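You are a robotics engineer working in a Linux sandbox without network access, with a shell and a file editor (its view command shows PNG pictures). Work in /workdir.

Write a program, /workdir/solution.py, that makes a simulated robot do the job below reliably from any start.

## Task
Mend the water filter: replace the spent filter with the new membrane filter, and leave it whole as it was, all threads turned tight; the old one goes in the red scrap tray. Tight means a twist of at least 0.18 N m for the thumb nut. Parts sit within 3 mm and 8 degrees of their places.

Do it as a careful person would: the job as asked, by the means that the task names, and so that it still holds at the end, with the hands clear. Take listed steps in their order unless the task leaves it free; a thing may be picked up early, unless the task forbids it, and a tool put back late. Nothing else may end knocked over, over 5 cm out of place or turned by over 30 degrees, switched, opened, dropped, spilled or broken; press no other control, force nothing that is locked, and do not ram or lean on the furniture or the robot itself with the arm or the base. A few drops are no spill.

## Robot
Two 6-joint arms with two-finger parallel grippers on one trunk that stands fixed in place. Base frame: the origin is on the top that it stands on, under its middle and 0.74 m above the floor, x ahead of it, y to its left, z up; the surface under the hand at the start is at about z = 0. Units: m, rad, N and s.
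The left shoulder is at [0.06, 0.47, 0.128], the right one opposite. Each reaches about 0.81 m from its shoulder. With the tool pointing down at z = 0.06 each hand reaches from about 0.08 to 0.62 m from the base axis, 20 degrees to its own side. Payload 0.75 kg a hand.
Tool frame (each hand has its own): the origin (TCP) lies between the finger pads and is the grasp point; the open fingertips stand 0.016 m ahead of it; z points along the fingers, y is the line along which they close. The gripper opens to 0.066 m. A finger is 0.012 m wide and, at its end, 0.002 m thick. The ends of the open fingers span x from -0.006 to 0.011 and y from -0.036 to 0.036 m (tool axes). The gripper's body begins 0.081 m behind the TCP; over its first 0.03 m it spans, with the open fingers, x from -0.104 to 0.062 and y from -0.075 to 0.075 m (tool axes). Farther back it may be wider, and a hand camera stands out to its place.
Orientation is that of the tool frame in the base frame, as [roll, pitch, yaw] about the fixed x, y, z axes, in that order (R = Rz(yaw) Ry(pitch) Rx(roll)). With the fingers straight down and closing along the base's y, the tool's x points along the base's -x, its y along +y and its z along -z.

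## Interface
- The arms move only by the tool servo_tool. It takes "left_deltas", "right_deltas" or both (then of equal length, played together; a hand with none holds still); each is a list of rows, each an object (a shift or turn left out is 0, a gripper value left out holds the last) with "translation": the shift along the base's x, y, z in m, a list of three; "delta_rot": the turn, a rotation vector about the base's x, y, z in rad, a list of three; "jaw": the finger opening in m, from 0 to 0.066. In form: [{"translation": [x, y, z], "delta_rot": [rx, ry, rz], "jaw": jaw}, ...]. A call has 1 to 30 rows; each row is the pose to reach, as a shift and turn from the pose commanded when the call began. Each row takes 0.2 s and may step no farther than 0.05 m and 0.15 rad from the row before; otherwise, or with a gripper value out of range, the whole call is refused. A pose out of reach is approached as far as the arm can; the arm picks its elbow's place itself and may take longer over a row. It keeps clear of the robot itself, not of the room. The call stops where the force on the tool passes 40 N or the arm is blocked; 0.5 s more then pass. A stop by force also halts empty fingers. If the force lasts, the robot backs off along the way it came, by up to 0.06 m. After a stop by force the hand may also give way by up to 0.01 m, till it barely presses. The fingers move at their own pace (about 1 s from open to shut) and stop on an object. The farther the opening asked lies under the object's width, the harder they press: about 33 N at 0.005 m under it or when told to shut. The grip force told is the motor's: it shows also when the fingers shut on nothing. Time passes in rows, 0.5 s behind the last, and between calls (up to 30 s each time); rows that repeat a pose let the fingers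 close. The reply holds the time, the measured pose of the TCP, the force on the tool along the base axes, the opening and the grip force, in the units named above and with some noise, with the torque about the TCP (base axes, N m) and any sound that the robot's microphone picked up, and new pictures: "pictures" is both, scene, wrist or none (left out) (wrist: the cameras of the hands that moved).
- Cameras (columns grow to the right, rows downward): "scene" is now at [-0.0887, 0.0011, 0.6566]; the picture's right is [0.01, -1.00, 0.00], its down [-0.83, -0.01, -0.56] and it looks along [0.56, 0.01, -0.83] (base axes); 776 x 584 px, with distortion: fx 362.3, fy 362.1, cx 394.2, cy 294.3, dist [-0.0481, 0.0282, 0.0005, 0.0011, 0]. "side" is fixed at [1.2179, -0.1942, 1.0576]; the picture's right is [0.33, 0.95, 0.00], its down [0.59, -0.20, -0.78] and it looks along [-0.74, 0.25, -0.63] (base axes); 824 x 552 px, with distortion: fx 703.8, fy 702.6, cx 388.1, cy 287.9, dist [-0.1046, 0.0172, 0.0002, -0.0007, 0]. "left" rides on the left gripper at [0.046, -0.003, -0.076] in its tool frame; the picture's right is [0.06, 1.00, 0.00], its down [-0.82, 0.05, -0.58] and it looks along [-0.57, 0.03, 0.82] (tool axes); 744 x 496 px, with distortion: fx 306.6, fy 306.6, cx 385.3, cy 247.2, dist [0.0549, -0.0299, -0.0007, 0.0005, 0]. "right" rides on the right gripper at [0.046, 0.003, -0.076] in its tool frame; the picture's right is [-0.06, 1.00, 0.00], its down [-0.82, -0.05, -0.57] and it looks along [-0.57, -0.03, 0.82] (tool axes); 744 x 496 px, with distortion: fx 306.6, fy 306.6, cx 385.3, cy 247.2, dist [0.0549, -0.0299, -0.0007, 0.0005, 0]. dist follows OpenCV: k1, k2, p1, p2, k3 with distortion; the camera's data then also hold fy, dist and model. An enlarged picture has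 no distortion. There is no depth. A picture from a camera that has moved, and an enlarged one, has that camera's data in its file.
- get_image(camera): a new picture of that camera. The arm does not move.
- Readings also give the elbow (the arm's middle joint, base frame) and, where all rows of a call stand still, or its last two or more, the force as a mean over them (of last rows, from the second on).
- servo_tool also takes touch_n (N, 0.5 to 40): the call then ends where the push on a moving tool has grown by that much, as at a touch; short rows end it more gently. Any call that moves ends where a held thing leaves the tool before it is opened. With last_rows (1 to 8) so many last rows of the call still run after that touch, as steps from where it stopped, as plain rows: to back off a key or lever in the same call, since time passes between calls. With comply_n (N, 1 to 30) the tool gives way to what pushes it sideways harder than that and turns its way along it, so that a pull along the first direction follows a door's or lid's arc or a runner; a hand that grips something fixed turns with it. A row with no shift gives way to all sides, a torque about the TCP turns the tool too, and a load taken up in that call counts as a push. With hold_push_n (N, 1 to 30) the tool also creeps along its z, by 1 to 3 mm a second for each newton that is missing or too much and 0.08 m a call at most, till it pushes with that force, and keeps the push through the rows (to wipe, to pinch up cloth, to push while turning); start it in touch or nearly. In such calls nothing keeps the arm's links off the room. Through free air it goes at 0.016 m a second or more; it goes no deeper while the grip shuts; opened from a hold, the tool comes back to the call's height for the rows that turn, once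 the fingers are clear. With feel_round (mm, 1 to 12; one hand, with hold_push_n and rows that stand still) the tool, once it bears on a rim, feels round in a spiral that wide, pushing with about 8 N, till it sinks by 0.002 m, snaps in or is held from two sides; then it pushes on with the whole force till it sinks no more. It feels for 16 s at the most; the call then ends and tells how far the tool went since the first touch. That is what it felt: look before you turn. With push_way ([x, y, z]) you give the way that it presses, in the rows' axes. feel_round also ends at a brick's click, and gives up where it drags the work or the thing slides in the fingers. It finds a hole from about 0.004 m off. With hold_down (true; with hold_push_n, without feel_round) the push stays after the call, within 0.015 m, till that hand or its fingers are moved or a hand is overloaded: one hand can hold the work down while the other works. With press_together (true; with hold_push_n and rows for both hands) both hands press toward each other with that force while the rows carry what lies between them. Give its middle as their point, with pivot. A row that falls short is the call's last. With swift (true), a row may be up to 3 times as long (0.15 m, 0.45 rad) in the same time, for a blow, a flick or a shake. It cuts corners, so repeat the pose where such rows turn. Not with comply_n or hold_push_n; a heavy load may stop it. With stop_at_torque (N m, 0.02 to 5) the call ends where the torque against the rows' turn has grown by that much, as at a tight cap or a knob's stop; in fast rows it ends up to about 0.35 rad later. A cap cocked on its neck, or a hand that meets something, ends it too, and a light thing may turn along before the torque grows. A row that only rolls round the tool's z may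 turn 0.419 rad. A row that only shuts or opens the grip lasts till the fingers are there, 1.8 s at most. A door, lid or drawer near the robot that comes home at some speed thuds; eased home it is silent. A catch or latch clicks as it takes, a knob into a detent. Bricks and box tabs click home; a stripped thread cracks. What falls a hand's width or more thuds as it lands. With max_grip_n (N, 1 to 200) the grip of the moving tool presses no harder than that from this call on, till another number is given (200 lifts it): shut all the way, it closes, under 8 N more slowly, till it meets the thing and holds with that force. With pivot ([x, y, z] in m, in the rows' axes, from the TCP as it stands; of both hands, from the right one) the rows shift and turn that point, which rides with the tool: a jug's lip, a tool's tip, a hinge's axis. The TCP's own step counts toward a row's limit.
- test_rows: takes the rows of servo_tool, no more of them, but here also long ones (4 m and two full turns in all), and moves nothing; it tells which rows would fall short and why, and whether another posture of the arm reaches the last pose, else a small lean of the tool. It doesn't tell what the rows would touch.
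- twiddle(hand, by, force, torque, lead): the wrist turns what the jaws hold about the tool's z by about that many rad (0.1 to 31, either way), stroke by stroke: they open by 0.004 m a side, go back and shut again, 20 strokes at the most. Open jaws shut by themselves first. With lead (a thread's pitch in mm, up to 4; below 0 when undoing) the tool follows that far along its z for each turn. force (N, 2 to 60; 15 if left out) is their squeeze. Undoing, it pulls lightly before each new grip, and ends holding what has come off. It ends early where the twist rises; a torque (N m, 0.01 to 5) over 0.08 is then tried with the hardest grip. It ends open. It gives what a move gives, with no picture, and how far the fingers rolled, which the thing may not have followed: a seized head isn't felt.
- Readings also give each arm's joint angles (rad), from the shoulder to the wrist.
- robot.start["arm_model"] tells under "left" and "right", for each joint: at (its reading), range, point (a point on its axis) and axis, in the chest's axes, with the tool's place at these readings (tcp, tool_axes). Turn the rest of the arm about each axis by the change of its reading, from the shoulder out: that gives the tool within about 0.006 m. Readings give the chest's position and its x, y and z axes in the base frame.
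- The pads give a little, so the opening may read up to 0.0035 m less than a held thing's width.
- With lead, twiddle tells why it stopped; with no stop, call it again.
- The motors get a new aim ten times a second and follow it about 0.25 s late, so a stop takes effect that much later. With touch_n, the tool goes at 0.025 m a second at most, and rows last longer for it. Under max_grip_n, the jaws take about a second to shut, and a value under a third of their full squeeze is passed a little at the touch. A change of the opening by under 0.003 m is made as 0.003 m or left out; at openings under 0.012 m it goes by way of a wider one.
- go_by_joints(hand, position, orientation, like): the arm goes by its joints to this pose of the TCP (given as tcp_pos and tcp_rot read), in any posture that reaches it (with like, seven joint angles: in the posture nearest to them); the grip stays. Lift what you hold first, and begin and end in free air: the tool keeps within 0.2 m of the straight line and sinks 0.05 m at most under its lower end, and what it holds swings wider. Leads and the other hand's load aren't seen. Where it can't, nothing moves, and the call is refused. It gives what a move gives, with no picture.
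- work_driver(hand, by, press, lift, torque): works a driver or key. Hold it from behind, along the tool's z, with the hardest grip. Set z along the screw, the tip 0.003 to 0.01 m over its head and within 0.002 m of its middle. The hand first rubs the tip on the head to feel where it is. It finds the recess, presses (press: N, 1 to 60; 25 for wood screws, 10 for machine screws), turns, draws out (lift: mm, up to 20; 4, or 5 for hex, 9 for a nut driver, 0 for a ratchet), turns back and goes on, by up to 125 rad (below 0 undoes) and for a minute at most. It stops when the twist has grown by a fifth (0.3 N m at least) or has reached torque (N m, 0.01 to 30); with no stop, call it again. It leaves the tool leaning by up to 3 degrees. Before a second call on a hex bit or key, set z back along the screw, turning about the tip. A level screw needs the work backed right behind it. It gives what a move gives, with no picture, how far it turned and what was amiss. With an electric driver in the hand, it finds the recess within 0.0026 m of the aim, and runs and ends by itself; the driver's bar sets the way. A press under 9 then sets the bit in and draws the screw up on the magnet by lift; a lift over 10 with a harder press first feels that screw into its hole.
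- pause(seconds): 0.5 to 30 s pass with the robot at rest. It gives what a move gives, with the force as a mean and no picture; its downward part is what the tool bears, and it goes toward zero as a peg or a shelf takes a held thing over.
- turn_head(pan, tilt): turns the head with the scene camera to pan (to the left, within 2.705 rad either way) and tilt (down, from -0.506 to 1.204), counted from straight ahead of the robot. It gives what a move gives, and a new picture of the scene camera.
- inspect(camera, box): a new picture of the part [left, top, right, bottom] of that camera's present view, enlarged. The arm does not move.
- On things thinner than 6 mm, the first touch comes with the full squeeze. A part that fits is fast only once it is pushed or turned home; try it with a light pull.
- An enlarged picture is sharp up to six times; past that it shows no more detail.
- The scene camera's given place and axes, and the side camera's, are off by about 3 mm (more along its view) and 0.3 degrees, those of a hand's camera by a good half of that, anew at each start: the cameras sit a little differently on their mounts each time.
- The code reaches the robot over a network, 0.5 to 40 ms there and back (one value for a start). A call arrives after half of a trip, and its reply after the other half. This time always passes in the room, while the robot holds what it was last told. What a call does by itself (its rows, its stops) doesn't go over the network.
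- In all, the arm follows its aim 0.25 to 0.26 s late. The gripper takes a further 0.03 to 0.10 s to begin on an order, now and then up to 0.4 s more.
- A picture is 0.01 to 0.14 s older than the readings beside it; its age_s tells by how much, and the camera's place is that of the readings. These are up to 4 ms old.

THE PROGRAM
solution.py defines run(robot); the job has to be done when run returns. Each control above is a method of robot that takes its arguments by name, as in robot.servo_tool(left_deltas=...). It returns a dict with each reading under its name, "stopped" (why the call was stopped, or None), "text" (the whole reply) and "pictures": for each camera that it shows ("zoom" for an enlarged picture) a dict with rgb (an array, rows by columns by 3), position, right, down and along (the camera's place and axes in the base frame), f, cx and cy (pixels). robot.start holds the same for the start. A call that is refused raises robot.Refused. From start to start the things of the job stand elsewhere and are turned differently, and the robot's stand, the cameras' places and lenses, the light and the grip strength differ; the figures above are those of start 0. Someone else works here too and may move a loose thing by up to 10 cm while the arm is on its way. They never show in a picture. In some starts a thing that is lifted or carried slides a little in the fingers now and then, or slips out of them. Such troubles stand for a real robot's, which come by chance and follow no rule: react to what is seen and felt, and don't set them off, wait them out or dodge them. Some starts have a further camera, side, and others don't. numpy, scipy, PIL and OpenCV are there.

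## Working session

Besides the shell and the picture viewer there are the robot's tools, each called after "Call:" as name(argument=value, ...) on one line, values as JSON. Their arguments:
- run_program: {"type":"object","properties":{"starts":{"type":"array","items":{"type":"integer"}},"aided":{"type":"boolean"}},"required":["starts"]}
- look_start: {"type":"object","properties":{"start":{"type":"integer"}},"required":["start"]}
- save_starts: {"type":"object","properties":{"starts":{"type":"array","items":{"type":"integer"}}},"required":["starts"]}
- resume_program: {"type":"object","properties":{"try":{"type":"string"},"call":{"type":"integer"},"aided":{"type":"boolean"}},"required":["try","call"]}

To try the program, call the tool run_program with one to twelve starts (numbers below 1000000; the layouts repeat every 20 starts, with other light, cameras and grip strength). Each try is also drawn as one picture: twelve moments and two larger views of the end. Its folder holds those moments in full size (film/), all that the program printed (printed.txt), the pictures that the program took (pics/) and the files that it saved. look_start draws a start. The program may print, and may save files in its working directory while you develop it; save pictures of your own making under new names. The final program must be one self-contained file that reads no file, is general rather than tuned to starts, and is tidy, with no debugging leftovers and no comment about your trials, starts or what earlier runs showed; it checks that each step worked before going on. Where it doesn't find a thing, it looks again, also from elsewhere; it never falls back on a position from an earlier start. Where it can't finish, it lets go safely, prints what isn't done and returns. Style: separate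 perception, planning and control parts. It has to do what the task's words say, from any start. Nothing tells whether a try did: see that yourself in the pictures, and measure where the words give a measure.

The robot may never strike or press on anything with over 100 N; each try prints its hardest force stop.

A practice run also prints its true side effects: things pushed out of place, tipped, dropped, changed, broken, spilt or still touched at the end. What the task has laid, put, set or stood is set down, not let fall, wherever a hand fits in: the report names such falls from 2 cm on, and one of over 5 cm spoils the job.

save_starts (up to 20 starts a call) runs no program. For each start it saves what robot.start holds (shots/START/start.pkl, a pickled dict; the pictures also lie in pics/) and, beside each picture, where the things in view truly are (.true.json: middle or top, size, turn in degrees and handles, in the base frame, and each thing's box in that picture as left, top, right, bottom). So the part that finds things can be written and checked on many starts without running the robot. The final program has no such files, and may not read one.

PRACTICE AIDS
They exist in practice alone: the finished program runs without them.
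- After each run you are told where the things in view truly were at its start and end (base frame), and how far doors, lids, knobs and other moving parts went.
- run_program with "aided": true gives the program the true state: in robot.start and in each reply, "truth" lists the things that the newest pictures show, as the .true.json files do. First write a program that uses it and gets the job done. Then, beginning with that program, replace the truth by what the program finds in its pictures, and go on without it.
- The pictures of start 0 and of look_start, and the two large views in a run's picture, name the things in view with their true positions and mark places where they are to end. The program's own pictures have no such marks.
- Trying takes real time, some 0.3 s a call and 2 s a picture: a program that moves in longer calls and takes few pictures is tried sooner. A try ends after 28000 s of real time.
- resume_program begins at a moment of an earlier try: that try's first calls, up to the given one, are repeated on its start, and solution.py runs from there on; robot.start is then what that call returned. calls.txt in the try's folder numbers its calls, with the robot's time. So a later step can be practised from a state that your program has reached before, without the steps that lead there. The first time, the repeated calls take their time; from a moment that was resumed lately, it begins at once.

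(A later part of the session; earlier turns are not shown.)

```bash
cd /workdir && cat src/e_arm.py src/f_plan.py
```

```text
# ======================================================================================
# Control: the soft arms. Their readings are corrected by what the hand cameras show
# ======================================================================================

JOINTS = [0, 1, 3, 4, 5, 6]
BASE, SHOULDER, ELBOW, FOREARM, WRIST, ROLL = range(6)
STIFFNESS = np.array([45.0, 125.0, 225.0, 10.0, 37.0, 10.0])
LEAST_ELBOW, LEAST_WRIST, ROLL_RANGE = 0.3, 0.35, 2.9
WIDE_OPEN, FULL_GRIP = 0.066, 200.0
ROW_TIME, MOST_ROWS = 0.2, 30


class Trouble(Exception):
    """A step that did not work."""


class Chain:
    """The joints of one arm, with what is wrong in them: joint zeros, link lengths and a local rest."""

    SPREAD = np.r_[[3 * DEG] * 6, [5 * MM] * 3, [1.5 * MM] * 9, [0.7 * MM] * 3, [0.15 * DEG] * 3]
    LOCAL = slice(18, 24)

    def __init__(self, model, chest, sign):
        self.sign = sign
        self.zero = np.array(model["at"])[JOINTS]
        self.limits = np.array(model["range"])[JOINTS]
        self.points = apply(chest, np.array(model["point"])[JOINTS])
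        self.axes = unit(np.array(model["axis"])[JOINTS]) @ chest[:3, :3].T
        self.tool = chest @ pose(model["tcp"], Rotation.from_matrix(np.array(model["tool_axes"]).T).as_matrix())
        self.errors = np.zeros(len(self.SPREAD))
        self.cover = np.diag(self.SPREAD ** 2)

    def forward(self, joints, true=True):
        """The tool's pose, and how it changes with each error (the first six: with each joint)."""
        errors = self.errors if true else np.zeros_like(self.errors)
        rotation, shift = np.eye(3), errors[6:9].copy()
        points, axes, links = [], [], [rotation]
        for number, angle in enumerate(joints + errors[:6] - self.zero):
            points.append(rotation @ self.points[number] + shift)
            axes.append(rotation @ self.axes[number])
            rotation = rotation @ turn(self.axes[number] * angle)
            shift = points[-1] - rotation @ self.points[number]
            if number in (1, 2, 5):
                shift = shift + rotation @ errors[6 + 3 * len(links):9 + 3 * len(links)]
                links.append(rotation)
        tool = pose(shift, rotation) @ self.tool
        axes = np.array(axes)
        slopes = np.hstack([np.vstack([np.cross(axes, tool[:3, 3] - points).T, axes.T]),
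                            np.vstack([np.hstack(links), np.zeros((3, 12))]), np.eye(6)])
        return nudged(tool, errors[self.LOCAL]), slopes

    def solve(self, goal, joints, true=True):
        """The joint angles near the given ones that put the tool at the goal, or None."""
        for _ in range(25):
            tool, slopes = self.forward(joints, true)
            miss, slopes = difference(goal, tool), slopes[:, :6]
            if norm(miss) < 2e-6:
                return joints
            step = np.linalg.solve(slopes.T @ slopes + 1e-6 * np.eye(6), slopes.T @ miss)
            joints = joints + step * min(1.0, 0.35 / np.abs(step).max())
        return None

    def posture(self, goal, near=None):
        """Comfortable joint angles for a goal, or None."""
        if near is None:
            azimuth = np.arctan2(*(goal[:3, 3] - self.points[BASE])[1::-1])
            near = np.array([-self.sign * azimuth, 0.3, 1.1, 0, 1.5, self.sign * wrapped(heading_of(goal) - azimuth)])
        joints = self.solve(goal, near)
        if joints is None or joints[ELBOW] < LEAST_ELBOW or joints[WRIST] < LEAST_WRIST:
            return None
        return joints if np.all(np.abs(joints - self.limits.mean(axis=1)) < np.ptp(self.limits, axis=1) / 2 - 0.05) else None

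    def line(self, start, joints, goal, count):
        """Poses and joint angles along a straight line, eased in and out; None if out of reach."""
        last = self.posture(goal, joints if norm(difference(goal, start)[3:]) < 0.5 else None)
        last = self.posture(goal) if last is None else last
        if last is None:
            return None
        spin = self.sign * (last[ROLL] - joints[ROLL] - last[BASE] + joints[BASE])
        spin += wrapped(yaw_of(goal[:3, :3] @ start[:3, :3].T) - spin)
        tip = turn_vector(turn(-EZ * spin) @ goal[:3, :3] @ start[:3, :3].T)
        path = []
        for share in np.sin(np.linspace(0, np.pi / 2, count + 1)[1:]) ** 2:
            tool = pose(start[:3, 3] + share * (goal - start)[:3, 3],
                        turn(EZ * spin * share) @ turn(tip * share) @ start[:3, :3])
            found = self.solve(tool, path[-1][1] if path else joints)
            if found is None or np.any((found < self.limits[:, 0]) | (found > self.limits[:, 1])):
                return None
            path.append((tool, found))
        return path

    def travel(self, joints_moved):
        """The local rest is forgotten as the arm leaves the place where it was seen."""
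        keep = np.ones(len(self.errors))
        keep[self.LOCAL] = np.exp(-0.03 - 1.5 * norm(joints_moved[:5]) - 0.4 * abs(joints_moved[5]))
        self.errors = self.errors * keep
        self.cover = self.cover * np.outer(keep, keep) + np.diag((1 - keep ** 2) * self.SPREAD ** 2)

    def doubt(self, joints):
        """How far the tool may be from where it is believed: metres and radians."""
        slopes = self.forward(joints)[1]
        variance = np.diag(slopes @ self.cover @ slopes.T)
        return np.sqrt(variance[:3].max()), np.sqrt(variance[3:].max())

    def learn(self, joints, seen, cover):
        """Takes in that the tool was seen at this pose (an iterated Kalman step)."""
        before = self.errors
        for _ in range(3):
            tool, slopes = self.forward(joints)
            gain = self.cover @ slopes.T @ np.linalg.inv(slopes @ self.cover @ slopes.T + cover)
            self.errors = before + gain @ (difference(seen, tool) + slopes @ (self.errors - before))
        self.cover = self.cover - gain @ slopes @ self.cover
        self.cover = (self.cover + self.cover.T) / 2


class Lag:
    """How far the joints stay behind their aims: by a sag under load, and by friction against their way."""

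    SAG = np.array([0, 0.049, 0.018, 0, 0, 0])
    FRICTION = np.array([2.5, 18.5, 5.5, 1.5, 3.3, 3.0]) * 1e-3
    SCATTER = np.array([1.5, 2.0, 3.0, 2.2, 2.3, 2.4]) * 1e-3
    DRIFT = np.array([0.1, 1.0, 0.5, 0.5, 0.5, 0.2]) * 1e-3

    def __init__(self):
        self.bias, self.friction = np.zeros(6), self.FRICTION.copy()
        self.cover = np.array([np.diag([4 * drift, 0.25 * friction]) ** 2
                               for drift, friction in zip(self.DRIFT, self.FRICTION)])

    @staticmethod
    def loaded(slopes):
        """The shoulder's friction grows with its lever."""
        return np.r_[1, 0.11 + abs(slopes[2, SHOULDER]) / 0.47, 1, 1, 1, 1]

    def expected(self, slopes, way):
        return self.SAG * slopes[2, :6] + self.bias + self.friction * self.loaded(slopes) * way

    def new_load(self):
        self.cover[:, 0, 0] += (5 * self.DRIFT) ** 2

    def learn(self, slopes, way, surprise):
        """Takes in by how much the joints that moved stayed further behind than expected."""
        for joint in np.flatnonzero((way != 0) & (np.abs(surprise) < 0.03)):
            cover = self.cover[joint] + np.diag([self.DRIFT[joint], 0.03 * self.FRICTION[joint]]) ** 2
            row = np.array([1, (way * self.loaded(slopes))[joint]])
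            gain = cover @ row / (row @ cover @ row + self.SCATTER[joint] ** 2)
            self.bias[joint] += gain[0] * surprise[joint]
            self.friction[joint] = max(self.friction[joint] + gain[1] * surprise[joint], 0)
            self.cover[joint] = cover - np.outer(gain, row @ cover)


class Arm:
    """Moves one hand. Poses are true ones; the joints' lag and wanted forces are fed forward."""

    def __init__(self, robot, side):
        self.robot, self.side = robot, side
        self.sign = 1 if side == "left" else -1
        chest = pose(robot.start["chest position"], np.array(robot.start["chest axes"]).T)
        self.chain = Chain(robot.start["arm_model"][side], chest, self.sign)
        self.lag = Lag()
        self.joints = np.array(robot.start[f"{side}_joint angles"])[JOINTS]
        self.read(robot.start)
        self.aim = self.joints.copy()
        self.told_mount = inverse(self.told(self.joints)) @ View(robot.start["pictures"][side]).told

    @property
    def pose(self):
        return self.chain.forward(self.joints)[0]

    def told(self, joints):
        return self.chain.forward(joints, true=False)[0]

    def read(self, reply):
        value = lambda name: np.array(reply[f"{self.side}_{name}"], float)
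        told = pose(value("tcp_pos"), Rotation.from_euler("xyz", value("tcp_rot")).as_matrix())
        joints = self.blend(told, value("joint angles")[JOINTS])
        self.chain.travel(joints - self.joints)
        self.joints = joints
        self.force, self.torque = value("force"), value("torque")
        self.width = float(value("grip_width"))
        self.stopped = reply.get("stopped")
        self.heard = str(reply.get("heard") or "")
        if self.stopped:
            self.aim = self.joints.copy()

    def blend(self, told, joints):
        """The joint angles that suit both the told pose and the coarser told angles."""
        tool, slopes = self.chain.forward(joints, true=False)
        weights = np.r_[1, 1, 1, 0.15, 0.15, 0.15]
        slopes = slopes[:, :6] * weights[:, None]
        miss = difference(told, tool) * weights
        return joints + np.linalg.solve(slopes.T @ slopes + 0.05 ** 2 * np.eye(6), slopes.T @ miss)

    def picture(self):
        return View(self.robot.get_image(camera=self.side)["pictures"][self.side])

    def aim_for(self, joints, way=0.0):
        return joints + self.lag.expected(self.chain.forward(joints)[1], way)

    def anchor(self):
        """Gives the motors a known aim, from which all later rows count. The hand must be in free air."""
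        aim = self.aim_for(self.joints)
        told = self.told(aim)
        self.read(self.robot.go_by_joints(hand=self.side, position=told[:3, 3].tolist(),
                                          orientation=Rotation.from_matrix(told[:3, :3]).as_euler("xyz").tolist()))
        self.aim = self.aim if self.stopped else aim

    def play(self, aims, jaw=None, **options):
        """Sends joint aims to the motors as rows of tool poses, in steps that the rows allow."""
        steps = []
        for last, aim in zip([self.aim] + aims, aims):
            step = difference(self.told(aim), self.told(last))
            if np.abs(aim - last)[:ROLL].max() < 1e-9:
                count = abs(aim - last)[ROLL] / 0.41
            else:
                count = max(norm(step[:3]) / 0.045, norm(step[3:]) / 0.135, abs(aim - last)[ROLL] / 0.2)
            count = max(int(np.ceil(count)), 1)
            steps += [last + (aim - last) * (k + 1) / count for k in range(count)]
        for batch in np.array_split(steps, -(-len(steps) // MOST_ROWS)):
            base = self.told(self.aim)
            rows = [difference(self.told(aim), base) for aim in batch]
            rows = [{"translation": row[:3].tolist(), "delta_rot": row[3:].tolist()} for row in rows]
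            if jaw is not None:
                rows[0]["jaw"] = float(np.clip(jaw, 0, WIDE_OPEN))
            reply = self.robot.servo_tool(**{f"{self.side}_deltas": rows}, **options)
            self.aim = batch[-1]
            self.read(reply)
            if self.stopped:
                return

    def follow(self, path, jaw=None, free=True, insist=0.0):
        """Runs through joint angles; each aim leads by the friction of the joints that move.
        A joint that has not yielded to its present lead keeps up to 'insist' more of it."""
        aims, reached, way = [], self.joints, np.zeros(6)
        for joints in path:
            moving = np.abs(joints - reached) > 6e-4
            way = np.where(moving, np.sign(joints - reached), way)
            reached = np.where(moving, joints, reached)
            more = np.clip(way * (self.aim - self.aim_for(self.joints, way)), 0, insist) if insist else 0
            aims.append(self.aim_for(reached, way) + way * more)
        before = self.joints
        self.play(aims + aims[-1:], jaw)
        if free and not self.stopped:
            slopes = self.chain.forward(self.joints)[1]
            surprise = self.aim - self.joints - self.lag.expected(slopes, way)
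            self.lag.learn(slopes, way * (np.abs(self.joints - before) > 2e-3), surprise)

    def path_to(self, goal, speed, start=None):
        """Poses and joint angles, one for each row, along a straight line from (pose, joints) to the goal."""
        tool, joints = start or (self.pose, self.joints)
        last = self.chain.posture(goal)
        swing = max(norm(difference(goal, tool)[3:]), 0 if last is None else abs(last - joints)[ROLL])
        count = int(np.ceil(max(norm((goal - tool)[:3, 3]) / (speed * ROW_TIME), swing / 0.1, 1)))
        return self.chain.line(tool, joints, goal, count + (count > 1))

    def move(self, goal, speed=0.05, jaw=None, free=True):
        path = self.path_to(goal, speed)
        if path is None:
            raise Trouble(f"the {self.side} hand cannot reach {goal[:3, 3].round(3)}")
        self.follow([joints for _, joints in path], jaw, free)

    def miss(self, goal, point, tolerance):
        """How far a point of the tool and its axes are from the goal, in tolerances, and the slopes of that."""
        tool, slopes = self.chain.forward(self.joints)
        slopes = slopes[:, :6].copy()
        slopes[:3] += np.cross(slopes[3:].T, tool[:3, :3] @ point).T
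        return difference(goal @ pose(point), tool @ pose(point)) / tolerance, slopes / tolerance[:, None]

    def settle(self, goal, point, tolerance, tries=5):
        """Small corrections, by as few joints as will do, till a point of the tool is where the goal has it.
        Tells whether it already was."""
        for attempt in range(tries):
            miss, slopes = self.miss(goal, point, tolerance)
            if max(norm(miss[:2]), abs(miss[2]), norm(miss[3:5]), abs(miss[5])) < 1:
                return attempt == 0
            choices = []
            for used in itertools.product((0, 1), repeat=6):
                columns = slopes * used
                step = np.linalg.solve(columns.T @ columns + np.eye(6) / 0.05 ** 2, columns.T @ miss)
                scatter = np.sum((columns * Lag.SCATTER) ** 2)
                choices.append((norm(miss - columns @ step) ** 2 + 0.5 * scatter + 1e3 * (not any(used)), step))
            self.follow([self.joints + min(choices, key=lambda choice: choice[0])[1]], insist=0.008 * (attempt > 0))
        return False

    def pushing(self, force):
        """The aim at which the tool pushes with this force. The shoulder drives and the other joints brace."""
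        strain = self.chain.forward(self.joints)[1][:3, :6].T @ force / STIFFNESS
        return self.aim_for(self.joints, np.eye(6)[SHOULDER] * np.sign(strain)) + strain

    def push(self, force, rows=2):
        """Builds up a force. Where nothing resists, the tool moves on by about 2 mm for each newton."""
        start, aim = self.pushing(force * 1e-3), self.pushing(force)
        self.play([start + (aim - start) * (k + 1) / rows for k in range(rows)] + [aim])

    def grip(self, width, squeeze=FULL_GRIP):
        """Takes the strain off the joints and moves the fingers."""
        rest = self.aim_for(self.joints)
        if np.abs(rest - self.aim).max() > 2e-3:
            self.play([rest])
        self.play([self.aim], width, max_grip_n=squeeze)

    def roll(self, angle, force=np.zeros(3), **options):
        """Turns the last joint alone to this angle, while the tool pushes with a force."""
        start = self.pushing(force)
        self.play([start, np.r_[start[:ROLL], angle]], **options)


def pointing_down(heading):
    """A tool rotation with the fingers straight down. At heading 0 the hand's camera looks ahead."""
    return turn(EZ * heading) @ np.diag([-1.0, 1.0, -1.0])


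def heading_of(tool):
    return float(np.arctan2(-tool[0, 1], tool[1, 1]))


# ======================================================================================
# Planning: grips, free ways, and places to put parts down
# ======================================================================================

PAD = np.array([0.0025, 0.0, 0.009])
FINGER_ROOM = 0.016
HOVER = 0.045
TRAVEL_SPEED, TRAVEL_ROOM = 0.13, 0.015


def keep_outs(scene):
    """The robot's own mast and shoulders, and whatever stands beyond the board."""
    robot = [Round([(0.062, 0), (0.062, 0.04)], "hidden", pose((0.02, 0, 0)), False),
             Round([(0.04, 0), (0.04, 0.8)], "hidden", pose((0.015, 0, 0)), False)]
    robot += [Round([(0.10, 0), (0.10, 0.2)], "hidden", pose((0.06, 0.47 * sign, 0)), False) for sign in (-1, 1)]
    beyond = block(0.6, 1.6, 0, 0.28, "hidden", (MAT_SIZE[0] / 2 + 0.32, 0), False)
    return [Body("robot", robot), Body("beyond the board", [beyond], scene.board.place)]


def across(first, second, height):
    """The upright frame midway between two points, with its y along the line to the first."""
    middle, line = (first + second) / 2, first - second
    return upright((*middle[:2], height), np.arctan2(-line[0], line[1]))


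class Planner:
    def __init__(self, scene, arm):
        self.scene, self.arm = scene, arm
        self.rack_points = scene.rack.skin()

    def load(self, opening, part=None, hold=None):
        """What moves with the tool, as bodies in the tool's frame."""
        bodies = [Body("hand", gripper_solids() + finger_bulk(opening))]
        return bodies + ([Body(part.name, part.solids, hold)] if part else [])

    def clearance(self, tools, load, without=(), ground=True, also=()):
        """The least distance from the load to anything else, for each pose of the tool."""
        things = [part for part in self.scene.parts if part.state in (FITTED, LOOSE) and part not in without]
        things += also
        points = np.vstack([apply(self.scene.rack.place, self.rack_points)]
                           + [apply(part.place, part.points) for part in things])
        corners = np.vstack([apply(body.place, body.skin(0.04)) for body in load])
        walls = keep_outs(self.scene) + [self.scene.board] * ground
        least = []
        for tool in tools:
            near = apply(inverse(tool), points[norm(points - tool[:3, 3]) < 0.25])
            least.append(min([body.distance(near).min(initial=1.0) for body in load]
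                             + [wall.distance(apply(tool, corners)).min() for wall in walls]))
        return np.array(least)

    def reaches(self, tool, lift):
        return all(self.arm.chain.posture(raised(tool, height)) is not None for height in (lift, 0))

    def within_reach(self, tool):
        """The pose, drawn towards the shoulder as far as is needed to reach it."""
        inwards = unit((self.arm.chain.points[BASE] - tool[:3, 3]) * (1, 1, 0))
        nearer = (shifted(tool, inwards * distance) for distance in np.arange(0, 0.12, 0.015))
        return next((trial for trial in nearer if self.arm.chain.posture(trial) is not None), tool)

    def grip(self, part, places, heading, lift=HOVER, leans=range(0, 45, 5)):
        """The tool's pose in the part's frame that serves at all these places. It leans as little as
        it can, and at the last place its camera looks as nearly along the heading as it can."""
        turns = np.arange(0, 360, 15) if part.round else (90, 270)
        options = [(abs(lean) + 3 * (lean < 0) + 0.2 * abs(wrapped(yaw_of(places[-1]) + way * DEG - heading)) / DEG,
                    way * DEG, lean * DEG) for way in turns for lean in {*leans, *(-np.array(leans))}]
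        load = self.load(part.grasp.width + FINGER_ROOM)
        for _, way, lean in sorted(options):
            grip = pose(EZ * part.grasp.height, pointing_down(way) @ turn(-EY * lean)) @ pose(-PAD)
            tools = [place @ grip for place in places]
            if all(self.reaches(tool, lift) for tool in tools) and self.roomy(tools, load, part):
                return grip
        raise Trouble(f"the {self.arm.side} hand has no grip on the {part.name}")

    def roomy(self, tools, load, part):
        """Whether the gripper's body has room at these poses, and the fingers just above them."""
        body = [Body("gripper", gripper_solids())]
        return (self.clearance(tools, body).min() > 0.008
                and self.clearance([raised(tool, 0.008) for tool in tools], load, [part], False).min() > 0.002)

    def route(self, goal, load, without=()):
        """Joint angles that take the load to the goal: straight, over the top, or in front of the rack."""
        start = self.arm.pose
        room = min(TRAVEL_ROOM, 0.75 * self.clearance([start, goal], load, without).min())
        options = [[goal]]
        for rise in (-1.0, 0.0, 0.03, 0.06, 0.10, 0.15, 0.20):
            height = max(start[2, 3], goal[2, 3]) + rise
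            high = [self.within_reach(raised(tool, max(height - tool[2, 3], 0))) for tool in (start, goal)]
            options += [[high[0], goal], [high[1], goal], high + [goal]]
            for lane in self.scene.rack.place[0, 3] - np.array([0.072, 0.10, 0.13]):
                ahead = [shifted(tool, EX * min(lane - tool[0, 3], 0)) for tool in high]
                options += [[high[0], *ahead, high[1], goal], [high[0], ahead[0], high[1], goal],
                            [high[0], ahead[1], high[1], goal]]
        known = {}
        length = lambda stops: sum(0.03 * (step > MM) + step for step in
                                   norm(np.diff([tool[:3, 3] for tool in [start] + stops], axis=0)))
        for stops in sorted(options, key=length):
            path = [(start, self.arm.joints)]
            for stop in stops:
                if stop is not goal and norm(difference(stop, path[-1][0])) < MM:
                    continue
                key = (path[-1][0].round(5).tobytes(), stop.round(5).tobytes())
                if key not in known:
                    line = self.arm.path_to(stop, TRAVEL_SPEED, path[-1])
                    clear = line and self.clearance([tool for tool, _ in line], load, without).min() >= room
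                    known[key] = line if clear else None
                if known[key] is None:
                    break
                path += known[key] + known[key][-1:] * (stop is not goal)
            else:
                return [joints for _, joints in path[1:]]
        raise Trouble(f"the {self.arm.side} hand has no free way to {goal[:3, 3].round(3)}")

    def parking(self, part, grip, taken=()):
        """A free place for a part where this grip can set it down; 'taken' are things yet to be put down."""
        scene = self.scene
        liked = apply(scene.rack.place, part.lay_by)
        others = [scene.rack, scene.ring(), *taken, *scene.loose(), *keep_outs(scene)]
        outline = part.points[::max(len(part.points) // 60, 1)]
        options = []
        for x, y, spin in grid(np.arange(-0.24, 0.12, 0.01), np.arange(-0.45, 0.46, 0.01),
                               [0] if part is scene.bar else [0, -np.pi / 2, np.pi / 2]):
            place = scene.board.place @ upright((x, y, 0), spin)
            margins = scene.mat_margin(apply(place, outline))
            if margins.min() > 0.006 or margins.max() < -0.025:
                place[2, 3] = MAT_TOP * (margins.min() > 0)
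                hard_to_see = margins.min() < 0 and part.material != "black"
                options.append((norm(place[:2, 3] - liked[:2]) + 0.01 * abs(spin) + 0.4 * hard_to_see, len(options), place))
        load = self.load(part.grasp.width + FINGER_ROOM)
        for _, _, place in sorted(options):
            points, tool = apply(place, outline), place @ grip
            if (all(thing.distance(points).min() > 0.018 for thing in others) and self.reaches(tool, 2 * HOVER)
                    and self.clearance([tool], load, ground=False, also=taken)[0] > 0.014):
                return place
        raise Trouble(f"there is no room to put the {part.name} down")
```

```bash
cd /workdir && cat src/g_hand.py src/h_job.py
```

```text
# ======================================================================================
# Control: a hand that sees. It looks, takes, carries, lines up and lets go
# ======================================================================================

def tolerance(aside, height, tilt, spin):
    return np.array([aside * MM, aside * MM, height * MM, tilt * DEG, tilt * DEG, spin * DEG])


ROUGH, FINE = tolerance(2.0, 2.5, 1.5, 2.0), tolerance(0.8, 1.3, 1.0, 1.0)
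SEEN_COVER = np.diag([0.05 * MM] * 3 + [0.03 * DEG] * 3) ** 2


class Missing(Trouble):
    """A part is not where it was thought to be."""

    def __init__(self, part, how):
        super().__init__(f"the {part.name} {how}")
        self.part = part


class Hand:
    def __init__(self, robot, side, scene):
        self.side, self.scene = side, scene
        self.arm = Arm(robot, side)
        self.planner = Planner(scene, self.arm)
        self.mount = self.arm.told_mount
        self.held, self.hold = None, None
        self.view, self.fingers, self.outlines = None, None, []

    def calibrate(self):
        """Finds how the camera sits on the hand from its picture of the open fingers."""
        view = self.arm.picture()
        view.place = self.arm.told_mount.copy()
        fingers = Body("fingers", finger_solids(self.arm.width, traced=True))
        freedom = Freedom([view], view.place, [2 * MM, 2 * MM, 3 * MM] + [0.2 * DEG] * 3)
        if agreement(fit([(view, [fingers])], [freedom], (16, 8, 4, 2)), [fingers])[0] > 0.5:
            self.mount = view.place
        self.locate(view)

    def look(self, *parts):
        """Takes a picture, and corrects the hand's place, the held part's and these parts' by it."""
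        return self.locate(self.arm.picture(), parts)

    def locate(self, view, parts=()):
        scene, chain = self.scene, self.arm.chain
        self.view, self.fingers = view, Body("fingers", finger_solids(self.arm.width))
        riders = [view, self.fingers] + [self.held] * (self.held is not None)
        bodies = scene.bodies() + [self.fingers]
        fixed = [body for body in bodies if body not in riders]
        before = [body.place for body in fixed]
        shift, spin = chain.doubt(self.arm.joints)
        for search in (1.0, 3.0):
            self.ride(self.arm.pose)
            if spin * search > 0.8 * DEG:
                coarse_turn(view, bodies, 3 * spin * search)
                self.ride(view.place @ inverse(self.mount))
            freedoms = [Freedom(riders, self.fingers.place, np.repeat([shift, spin], 3) * search),
                        scene.rack_freedom(scene.rack_doubt * search)]
            freedoms += [self.freedom_of(part, part in parts) for part in scene.parts
                         if part.state == LOOSE or part is self.held or part in parts]
            self.outlines = fit([(view, bodies)], freedoms, (24, 12, 6, 3) if shift * search > 2 * MM else (12, 6, 3))
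            share, count = agreement(self.outlines, fixed)
            if share > 0.5 and count > 50:
                chain.learn(self.arm.joints, self.fingers.place, SEEN_COVER)
                self.hold = self.held and inverse(self.fingers.place) @ self.held.place
                scene.rack_doubt = 0.5 * MM
                return True
            for body, place in zip(fixed, before):
                body.place = place
        self.ride(self.arm.pose)
        free = [self.freedom_of(part, True) for part in scene.parts if part is self.held or part in parts]
        self.outlines = fit([(view, bodies)], free, (24, 12, 6, 3)) if free else []
        self.hold = self.held and inverse(self.fingers.place) @ self.held.place
        return False

    def ride(self, tool):
        """Puts all that moves with the hand where it is at this pose of the tool."""
        self.fingers.place, self.view.place = tool, tool @ self.mount
        if self.held:
            self.held.place = tool @ self.hold

    def freedom_of(self, part, wanted):
        if part is self.held:
            tool = self.fingers.place
            return Freedom([part], tool @ pose(PAD), [1.0 * MM, 0.5 * MM, 1.0 * MM, 1 * DEG, 2 * DEG, 1 * DEG])
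        if part.state == LOOSE:
            doubt = 4 * MM if wanted else 0.5 * MM
            return level_freedom([part], part.centre, doubt, 0 if part.round else 12 * doubt)
        if part in self.scene.in_slots():
            return Freedom([part], part.place, [0.5 * MM, 0.5 * MM, 0, 0.2 * DEG, 0.2 * DEG, 0])
        climb = 0 if part in self.scene.studs.values() else 1 * MM
        return Freedom([part], part.place, [0.5 * MM, 0.5 * MM, climb, 0, 0, 0 if part.round else 0.3 * DEG])

    def sees(self, part):
        share, count = agreement(self.outlines, [part])
        return share > 0.4 and count >= 12

    def where(self):
        """The place of the held part."""
        self.held.place = self.arm.pose @ self.hold
        return self.held.place

    def go(self, goal, jaw=None):
        """Travels to a pose of the tool, clear of everything."""
        load = self.planner.load(max(self.arm.width, jaw or 0), self.held, self.hold)
        self.arm.follow(self.planner.route(goal, load), jaw)
        self.check()
        if self.arm.stopped:
            raise Trouble(f"the {self.side} arm was stopped: {self.arm.stopped}")

    def rest(self):
        goal = pose((0.24, 0.37 * self.arm.sign, 0.30), pointing_down(0))
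        if norm((goal - self.arm.pose)[:3, 3]) > 0.03:
            self.go(goal)

    def check(self):
        """Makes sure that the held part is still between the fingers."""
        part = self.held
        if part and abs(self.arm.width - part.grasp.width + 0.003) > 0.006:
            self.where()
            self.held, self.hold, part.state = None, None, LOST
            raise Missing(part, "is not in the fingers")

    def steer(self, goal, point, within, *parts):
        """Looks and corrects till a point of the tool is where goal() has it; goal() uses the last look."""
        for _ in range(4):
            self.look(*parts)
            miss = np.abs(self.arm.miss(goal(), point, within)[0]).max()
            if miss > 8:
                self.arm.move(goal())
            else:
                self.arm.settle(goal(), point, within)
                self.check()
                if miss < 5:
                    return

    def surround(self, part, grip):
        """Brings the open fingers down on both sides of a part."""
        goal = lambda height: raised(part.place @ grip, height)
        above = part.top - part.grasp.height + 0.011
        self.go(goal(HOVER), part.grasp.width + FINGER_ROOM)
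        self.look(part)
        if not self.sees(part):
            raise Missing(part, "is not seen in its place")
        self.arm.move(goal(above), 0.08)
        self.steer(lambda: goal(above), PAD, ROUGH, part)
        if not self.sees(part):
            raise Missing(part, "is not seen under the fingers")
        self.arm.move(goal(0))
        self.arm.settle(goal(0), PAD, FINE)

    def close_on(self, part, squeeze=FULL_GRIP):
        self.arm.grip(0, squeeze)
        self.arm.lag.new_load()
        hold = inverse(self.arm.pose) @ part.place
        self.held, self.hold = part, shifted(hold, -EY * apply(hold, EZ * part.grasp.height)[1])
        part.state = HELD
        self.check()

    def take(self, part, grip):
        self.surround(part, grip)
        self.close_on(part)

    def lift(self, height, free=True):
        self.arm.move(raised(self.arm.pose, height), free=free)
        self.check()

    def open(self, state):
        part = self.held
        self.where()
        self.arm.grip(part.grasp.width + FINGER_ROOM)
        self.arm.lag.new_load()
        self.held, self.hold, part.state = None, None, state

    def retreat(self):
        """Draws the open fingers up and away, as far as the arm reaches."""
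        tool = self.arm.pose
        for goal in (raised(tool, HOVER), tool @ pose(-EZ * HOVER), raised(tool, HOVER / 2)):
            if self.arm.path_to(goal, 0.08):
                return self.arm.move(goal, 0.08)

    def carry(self, place):
        self.go(place @ inverse(self.hold))

    def line_up(self, place, point, within, *parts):
        """Brings a point of the held part to where place() has it."""
        self.steer(lambda: place() @ inverse(self.hold), apply(self.hold, point), within, *parts)

    def press(self, force, farthest=0.012):
        """Pushes the held part on till something stops it, and tells how far it went."""
        start = before = self.where()[:3, 3]
        for _ in range(12):
            self.arm.push(force)
            self.check()
            step, way = (self.where()[:3, 3] - np.array([before, start])) @ unit(force)
            before = self.where()[:3, 3]
            if step < 0.3 * MM * norm(force) or way > farthest:
                break
        return way

    def set_down(self, place):
        """Sets the held part on a flat top, lets go, and sees where it stands."""
        part = self.held
        self.carry(raised(place, HOVER))
        self.look()
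        self.arm.move(raised(place, 0.004) @ inverse(self.hold))
        self.line_up(lambda: raised(place, 0.004), np.zeros(3), ROUGH)
        self.press(-3 * EZ)
        self.open(LOOSE)
        part.place = upright((*part.place[:2, 3], place[2, 3]), yaw_of(part.place))
        self.retreat()
        self.look(part)


# ======================================================================================
# The job
# ======================================================================================

UNDO_PULL, THREAD_PUSH = 3.0, 2.0
RUNNING_GRIP = 12.0
TIGHT_TWIST = 0.30


class Job:
    def __init__(self, robot):
        self.robot = robot
        self.scene = Scene()
        self.hands = {side: Hand(robot, side, self.scene) for side in SIDES}
        self.bar_room = []

    def steps(self):
        return [("look the kit over", self.prepare, ()),
                ("pull the right pipe link off", self.pull_link, ("right",)),
                ("pull the left pipe link off", self.pull_link, ("left",)),
                ("unscrew the left thumb nut", self.unscrew_nut, ("left",)),
                ("unscrew the right thumb nut", self.unscrew_nut, ("right",)),
                ("lift the clamp bar off", self.lift_bar, ()),
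                ("put the spent filter in the scrap tray", self.scrap_filter, ()),
                ("put the new filter in", self.fit_filter, ()),
                ("put the clamp bar back", self.fit_bar, ()),
                ("screw the right thumb nut on", self.screw_nut, ("right",)),
                ("tighten the right thumb nut", self.tighten_nut, ("right",)),
                ("screw the left thumb nut on", self.screw_nut, ("left",)),
                ("tighten the left thumb nut", self.tighten_nut, ("left",)),
                ("push the left pipe link on", self.fit_link, ("left",)),
                ("push the right pipe link on", self.fit_link, ("right",)),
                ("clear the hands", self.clear_hands, ())]

    def use(self, side):
        """The hand of this side, with the other one out of its way."""
        self.hands["left" if side == "right" else "right"].rest()
        return self.hands[side]

    def clear_hands(self):
        for hand in self.hands.values():
            hand.rest()

    def overview(self):
        return View(self.robot.get_image(camera="scene")["pictures"]["scene"])

    def prepare(self):
        scene = self.scene
        if not scene.survey(self.overview()):
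            raise Trouble("the rack is not seen")
        for hand in self.hands.values():
            hand.calibrate()
            hand.arm.anchor()
            hand.rest()
            hand.look()
        view = self.overview()
        scene.register(view)
        for part in (scene.tray, scene.fresh):
            if not scene.find(view, part, scene.board.place[:3, 3], 0.42):
                raise Trouble(f"the {part.name} is not seen")
        scene.read_label(view)
        planner = self.hands["right"].planner
        grip = planner.grip(scene.bar, [scene.bar.place], np.pi / 2, 0.06)
        self.bar_room = [scene.bar.stand_in(planner.parking(scene.bar, grip))]

    def park(self, hand):
        scene, part = self.scene, hand.held
        if part.round:
            hand.hold = hand.hold @ upright((0, 0, 0), heading_of(hand.arm.pose) - yaw_of(hand.where()))
        taken = [scene.spent.stand_in(scene.tray.place)] + self.bar_room * (part is not scene.bar)
        hand.set_down(hand.planner.parking(part, inverse(hand.hold), taken))

    def pull_link(self, side):
        hand, link = self.use(side), self.scene.links[side]
        hand.take(link, hand.planner.grip(link, [link.place], -hand.arm.sign * np.pi / 2))
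        seated = hand.where()
        self.scene.rack_doubt = 2 * MM
        for force in (4, 7, 10, 13, 16):
            hand.arm.push(force * EZ)
            hand.check()
            if hand.where()[2, 3] > seated[2, 3] + 0.006:
                break
        else:
            raise Trouble(f"the {link.name} does not come off")
        hand.arm.move(raised(seated, 0.035) @ inverse(hand.hold))
        hand.look()
        self.park(hand)

    def over_stud(self, side, height):
        """The tool's pose on the stud's axis, with the pads at a nut that is this high; the roll stays."""
        place = (*self.scene.studs[side].place[:2, 3], height + self.scene.nuts[side].grasp.height)
        return pose(place, pointing_down(heading_of(self.hands[side].arm.pose))) @ pose(-EZ * PAD[2])

    def wind_back(self, side, clockwise):
        """Turns the open fingers round the nut to where the next stroke begins, and centres them."""
        hand, nut = self.hands[side], self.scene.nuts[side]
        hand.arm.roll(hand.arm.sign * (1 if clockwise else -1) * ROLL_RANGE)
        hand.steer(lambda: self.over_stud(side, nut.place[2, 3]), EZ * PAD[2], tolerance(1.0, 1.5, 1.5, 20), nut)

    def reach_nut(self, side):
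        hand, nut = self.use(side), self.scene.nuts[side]
        grip = pose(EZ * nut.grasp.height, pointing_down(-yaw_of(nut.place))) @ pose(-EZ * PAD[2])
        hand.surround(nut, grip)
        return hand, nut

    def unscrew_nut(self, side):
        hand, nut = self.reach_nut(side)
        arm = hand.arm
        for _ in range(24):
            self.wind_back(side, clockwise=False)
            hand.close_on(nut)
            before = hand.where()[2, 3]
            arm.roll(arm.sign * ROLL_RANGE, UNDO_PULL * EZ)
            hand.check()
            hand.press(5 * EZ, 0.006)
            if hand.where()[2, 3] > before + 0.006:
                break
            hand.open(FITTED)
            nut.place = upright((*self.scene.studs[side].place[:2, 3], before + THREAD_LEAD * ROLL_RANGE / np.pi))
        else:
            raise Trouble(f"the {nut.name} does not come off")
        arm.move(self.over_stud(side, STUD_TOP + 0.025))
        hand.look()
        self.park(hand)

    def draw_out(self, hand, height):
        """Lifts the held part straight out of its seat, and makes sure that it comes."""
        start = hand.where()
        self.scene.rack_doubt = 2 * MM
        for rise in np.linspace(0, height, 4)[1:]:
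            hand.arm.move(raised(start, rise) @ inverse(hand.hold), 0.03, free=False)
            hand.check()
            if hand.where()[2, 3] < start[2, 3] + rise - 0.009:
                raise Trouble(f"the {hand.held.name} is stuck")
        hand.look()

    def lift_bar(self):
        hand, bar = self.use("right"), self.scene.bar
        hand.take(bar, hand.planner.grip(bar, [bar.place], np.pi / 2, 0.06))
        self.draw_out(hand, 0.045)
        self.park(hand)

    def scrap_filter(self):
        hand, spent, tray = self.use("left"), self.scene.spent, self.scene.tray
        hand.take(spent, hand.planner.grip(spent, [spent.place], -np.pi / 3))
        self.draw_out(hand, 0.04)
        hand.set_down(upright(tray.place[:3, 3] + EZ * TRAY_FLOOR, yaw_of(spent.place)))

    def insert(self, hand, place, entry, point, within, force, *parts):
        """Lines the held part up over its seat, place(), and lets it down into it. It begins to enter
        at the height 'entry' above the seat."""
        depth = lambda: hand.where()[2, 3] - place()[2, 3]
        hand.carry(raised(place(), entry + 0.03))
        hand.look(*parts)
        for aside in np.array([(0, 0), (0, 0), (1, 0), (-1, 0), (0, 1), (0, -1)]) * MM:
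            above = lambda: shifted(place(), (*aside, entry + 0.0025))
            hand.arm.move(above() @ inverse(hand.hold), free=depth() > entry)
            hand.line_up(above, point, within, *parts)
            self.scene.rack_doubt = 1 * MM
            for _ in range(12):
                before = depth()
                hand.arm.push(-force * EZ)
                hand.check()
                if before - depth() < 0.7 * MM:
                    break
                if 0.003 < depth() < entry - 0.004:
                    hand.arm.move(raised(place(), max(depth() - 0.008, 0.002)) @ inverse(hand.hold), free=False)
            if depth() < entry - 0.003:
                return
        raise Trouble(f"the {hand.held.name} does not go in")

    def fit_filter(self):
        scene, hand = self.scene, self.use("right")
        fresh = scene.fresh
        hand.take(fresh, hand.planner.grip(fresh, [fresh.place, scene.seat_of(fresh)], 0.0, 0.055))
        hand.lift(0.045, free=False)
        hand.look()
        self.insert(hand, lambda: scene.seat_of(fresh), BASE_TOP - FOOT_Z, np.zeros(3), tolerance(1.0, 1.5, 0.7, 1.5), 3)
        hand.open(FITTED)
        hand.retreat()
        hand.look(fresh)

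    def fit_bar(self):
        scene, hand = self.scene, self.use("right")
        bar, studs = scene.bar, list(scene.studs.values())
        place = lambda: across(studs[0].place[:3, 3], studs[1].place[:3, 3], BAR_Z)
        hand.take(bar, hand.planner.grip(bar, [bar.place, place()], np.pi / 2, 0.06))
        hand.lift(0.045, free=False)
        hand.look()
        self.insert(hand, place, STUD_TOP - BAR_Z, np.zeros(3), tolerance(0.6, 1.5, 0.5, 0.3), 3)
        hand.open(FITTED)
        hand.retreat()
        hand.look(bar)

    def screw_nut(self, side):
        scene, hand = self.scene, self.use(side)
        nut, stud, arm = scene.nuts[side], scene.studs[side], hand.arm
        nut.place = upright(nut.place[:3, 3])
        hand.take(nut, hand.planner.grip(nut, [nut.place], 0.0, leans=[0]) @ pose(EX * PAD[0]))
        hand.lift(0.045, free=False)
        place = lambda height: upright((*stud.place[:2, 3], height), yaw_of(hand.where()))
        hand.carry(shifted(place(STUD_TOP + 0.03), -0.03 * EX))
        hand.look(stud)
        hand.carry(place(STUD_TOP + 0.02))
        arm.roll(arm.sign * ROLL_RANGE)
        hand.look()
        arm.move(place(STUD_TOP + 0.002) @ inverse(hand.hold))
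        hand.line_up(lambda: place(STUD_TOP + 0.002), np.zeros(3), tolerance(0.5, 1.5, 0.8, 20))
        hand.press(-3 * EZ, 0.02)
        for _ in range(24):
            arm.grip(0, RUNNING_GRIP)
            arm.roll(-arm.sign * ROLL_RANGE, -THREAD_PUSH * EZ, stop_at_torque=0.1)
            stopped = arm.stopped
            hand.open(FITTED)
            nut.place = upright((*stud.place[:2, 3], nut.place[2, 3]))
            if stopped and nut.place[2, 3] < NUT_Z + 0.002:
                return
            self.wind_back(side, clockwise=True)
            hand.close_on(nut, RUNNING_GRIP)
        raise Trouble(f"the {nut.name} does not run down")

    def tighten_nut(self, side):
        hand, nut = self.hands[side], self.scene.nuts[side]
        arm = hand.arm
        self.wind_back(side, clockwise=True)
        hand.close_on(nut)
        for _ in range(60):
            arm.play([arm.aim - np.eye(6)[ROLL] * arm.sign * 0.015])
            twist = (arm.sign * (arm.joints - arm.aim)[ROLL] - arm.lag.friction[ROLL]) * STIFFNESS[ROLL]
            if twist > TIGHT_TWIST:
                break
        hand.open(FITTED)
        hand.retreat()
        hand.look(nut)

    def fit_link(self, side):
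        scene, hand = self.scene, self.use(side)
        link = scene.links[side]
        pair = scene.in_slots()[:2] if side == "left" else scene.in_slots()[2:]
        place = lambda: across(*(apply(part.place, EZ * FILTER_HEIGHT) for part in pair), LINK_Z)
        hand.take(link, hand.planner.grip(link, [link.place, place()], -hand.arm.sign * np.pi / 2))
        hand.lift(0.045, free=False)
        hand.look()
        self.insert(hand, place, FOOT_Z + FILTER_HEIGHT - LINK_Z, np.zeros(3), tolerance(0.6, 1.5, 0.8, 0.7), 3, *pair)
        for force in (6, 10, 14, 18, 23, 28):
            hand.arm.push(-force * EZ)
            if hand.arm.heard:
                break
        hand.open(FITTED)
        hand.retreat()
        hand.look(link)
```

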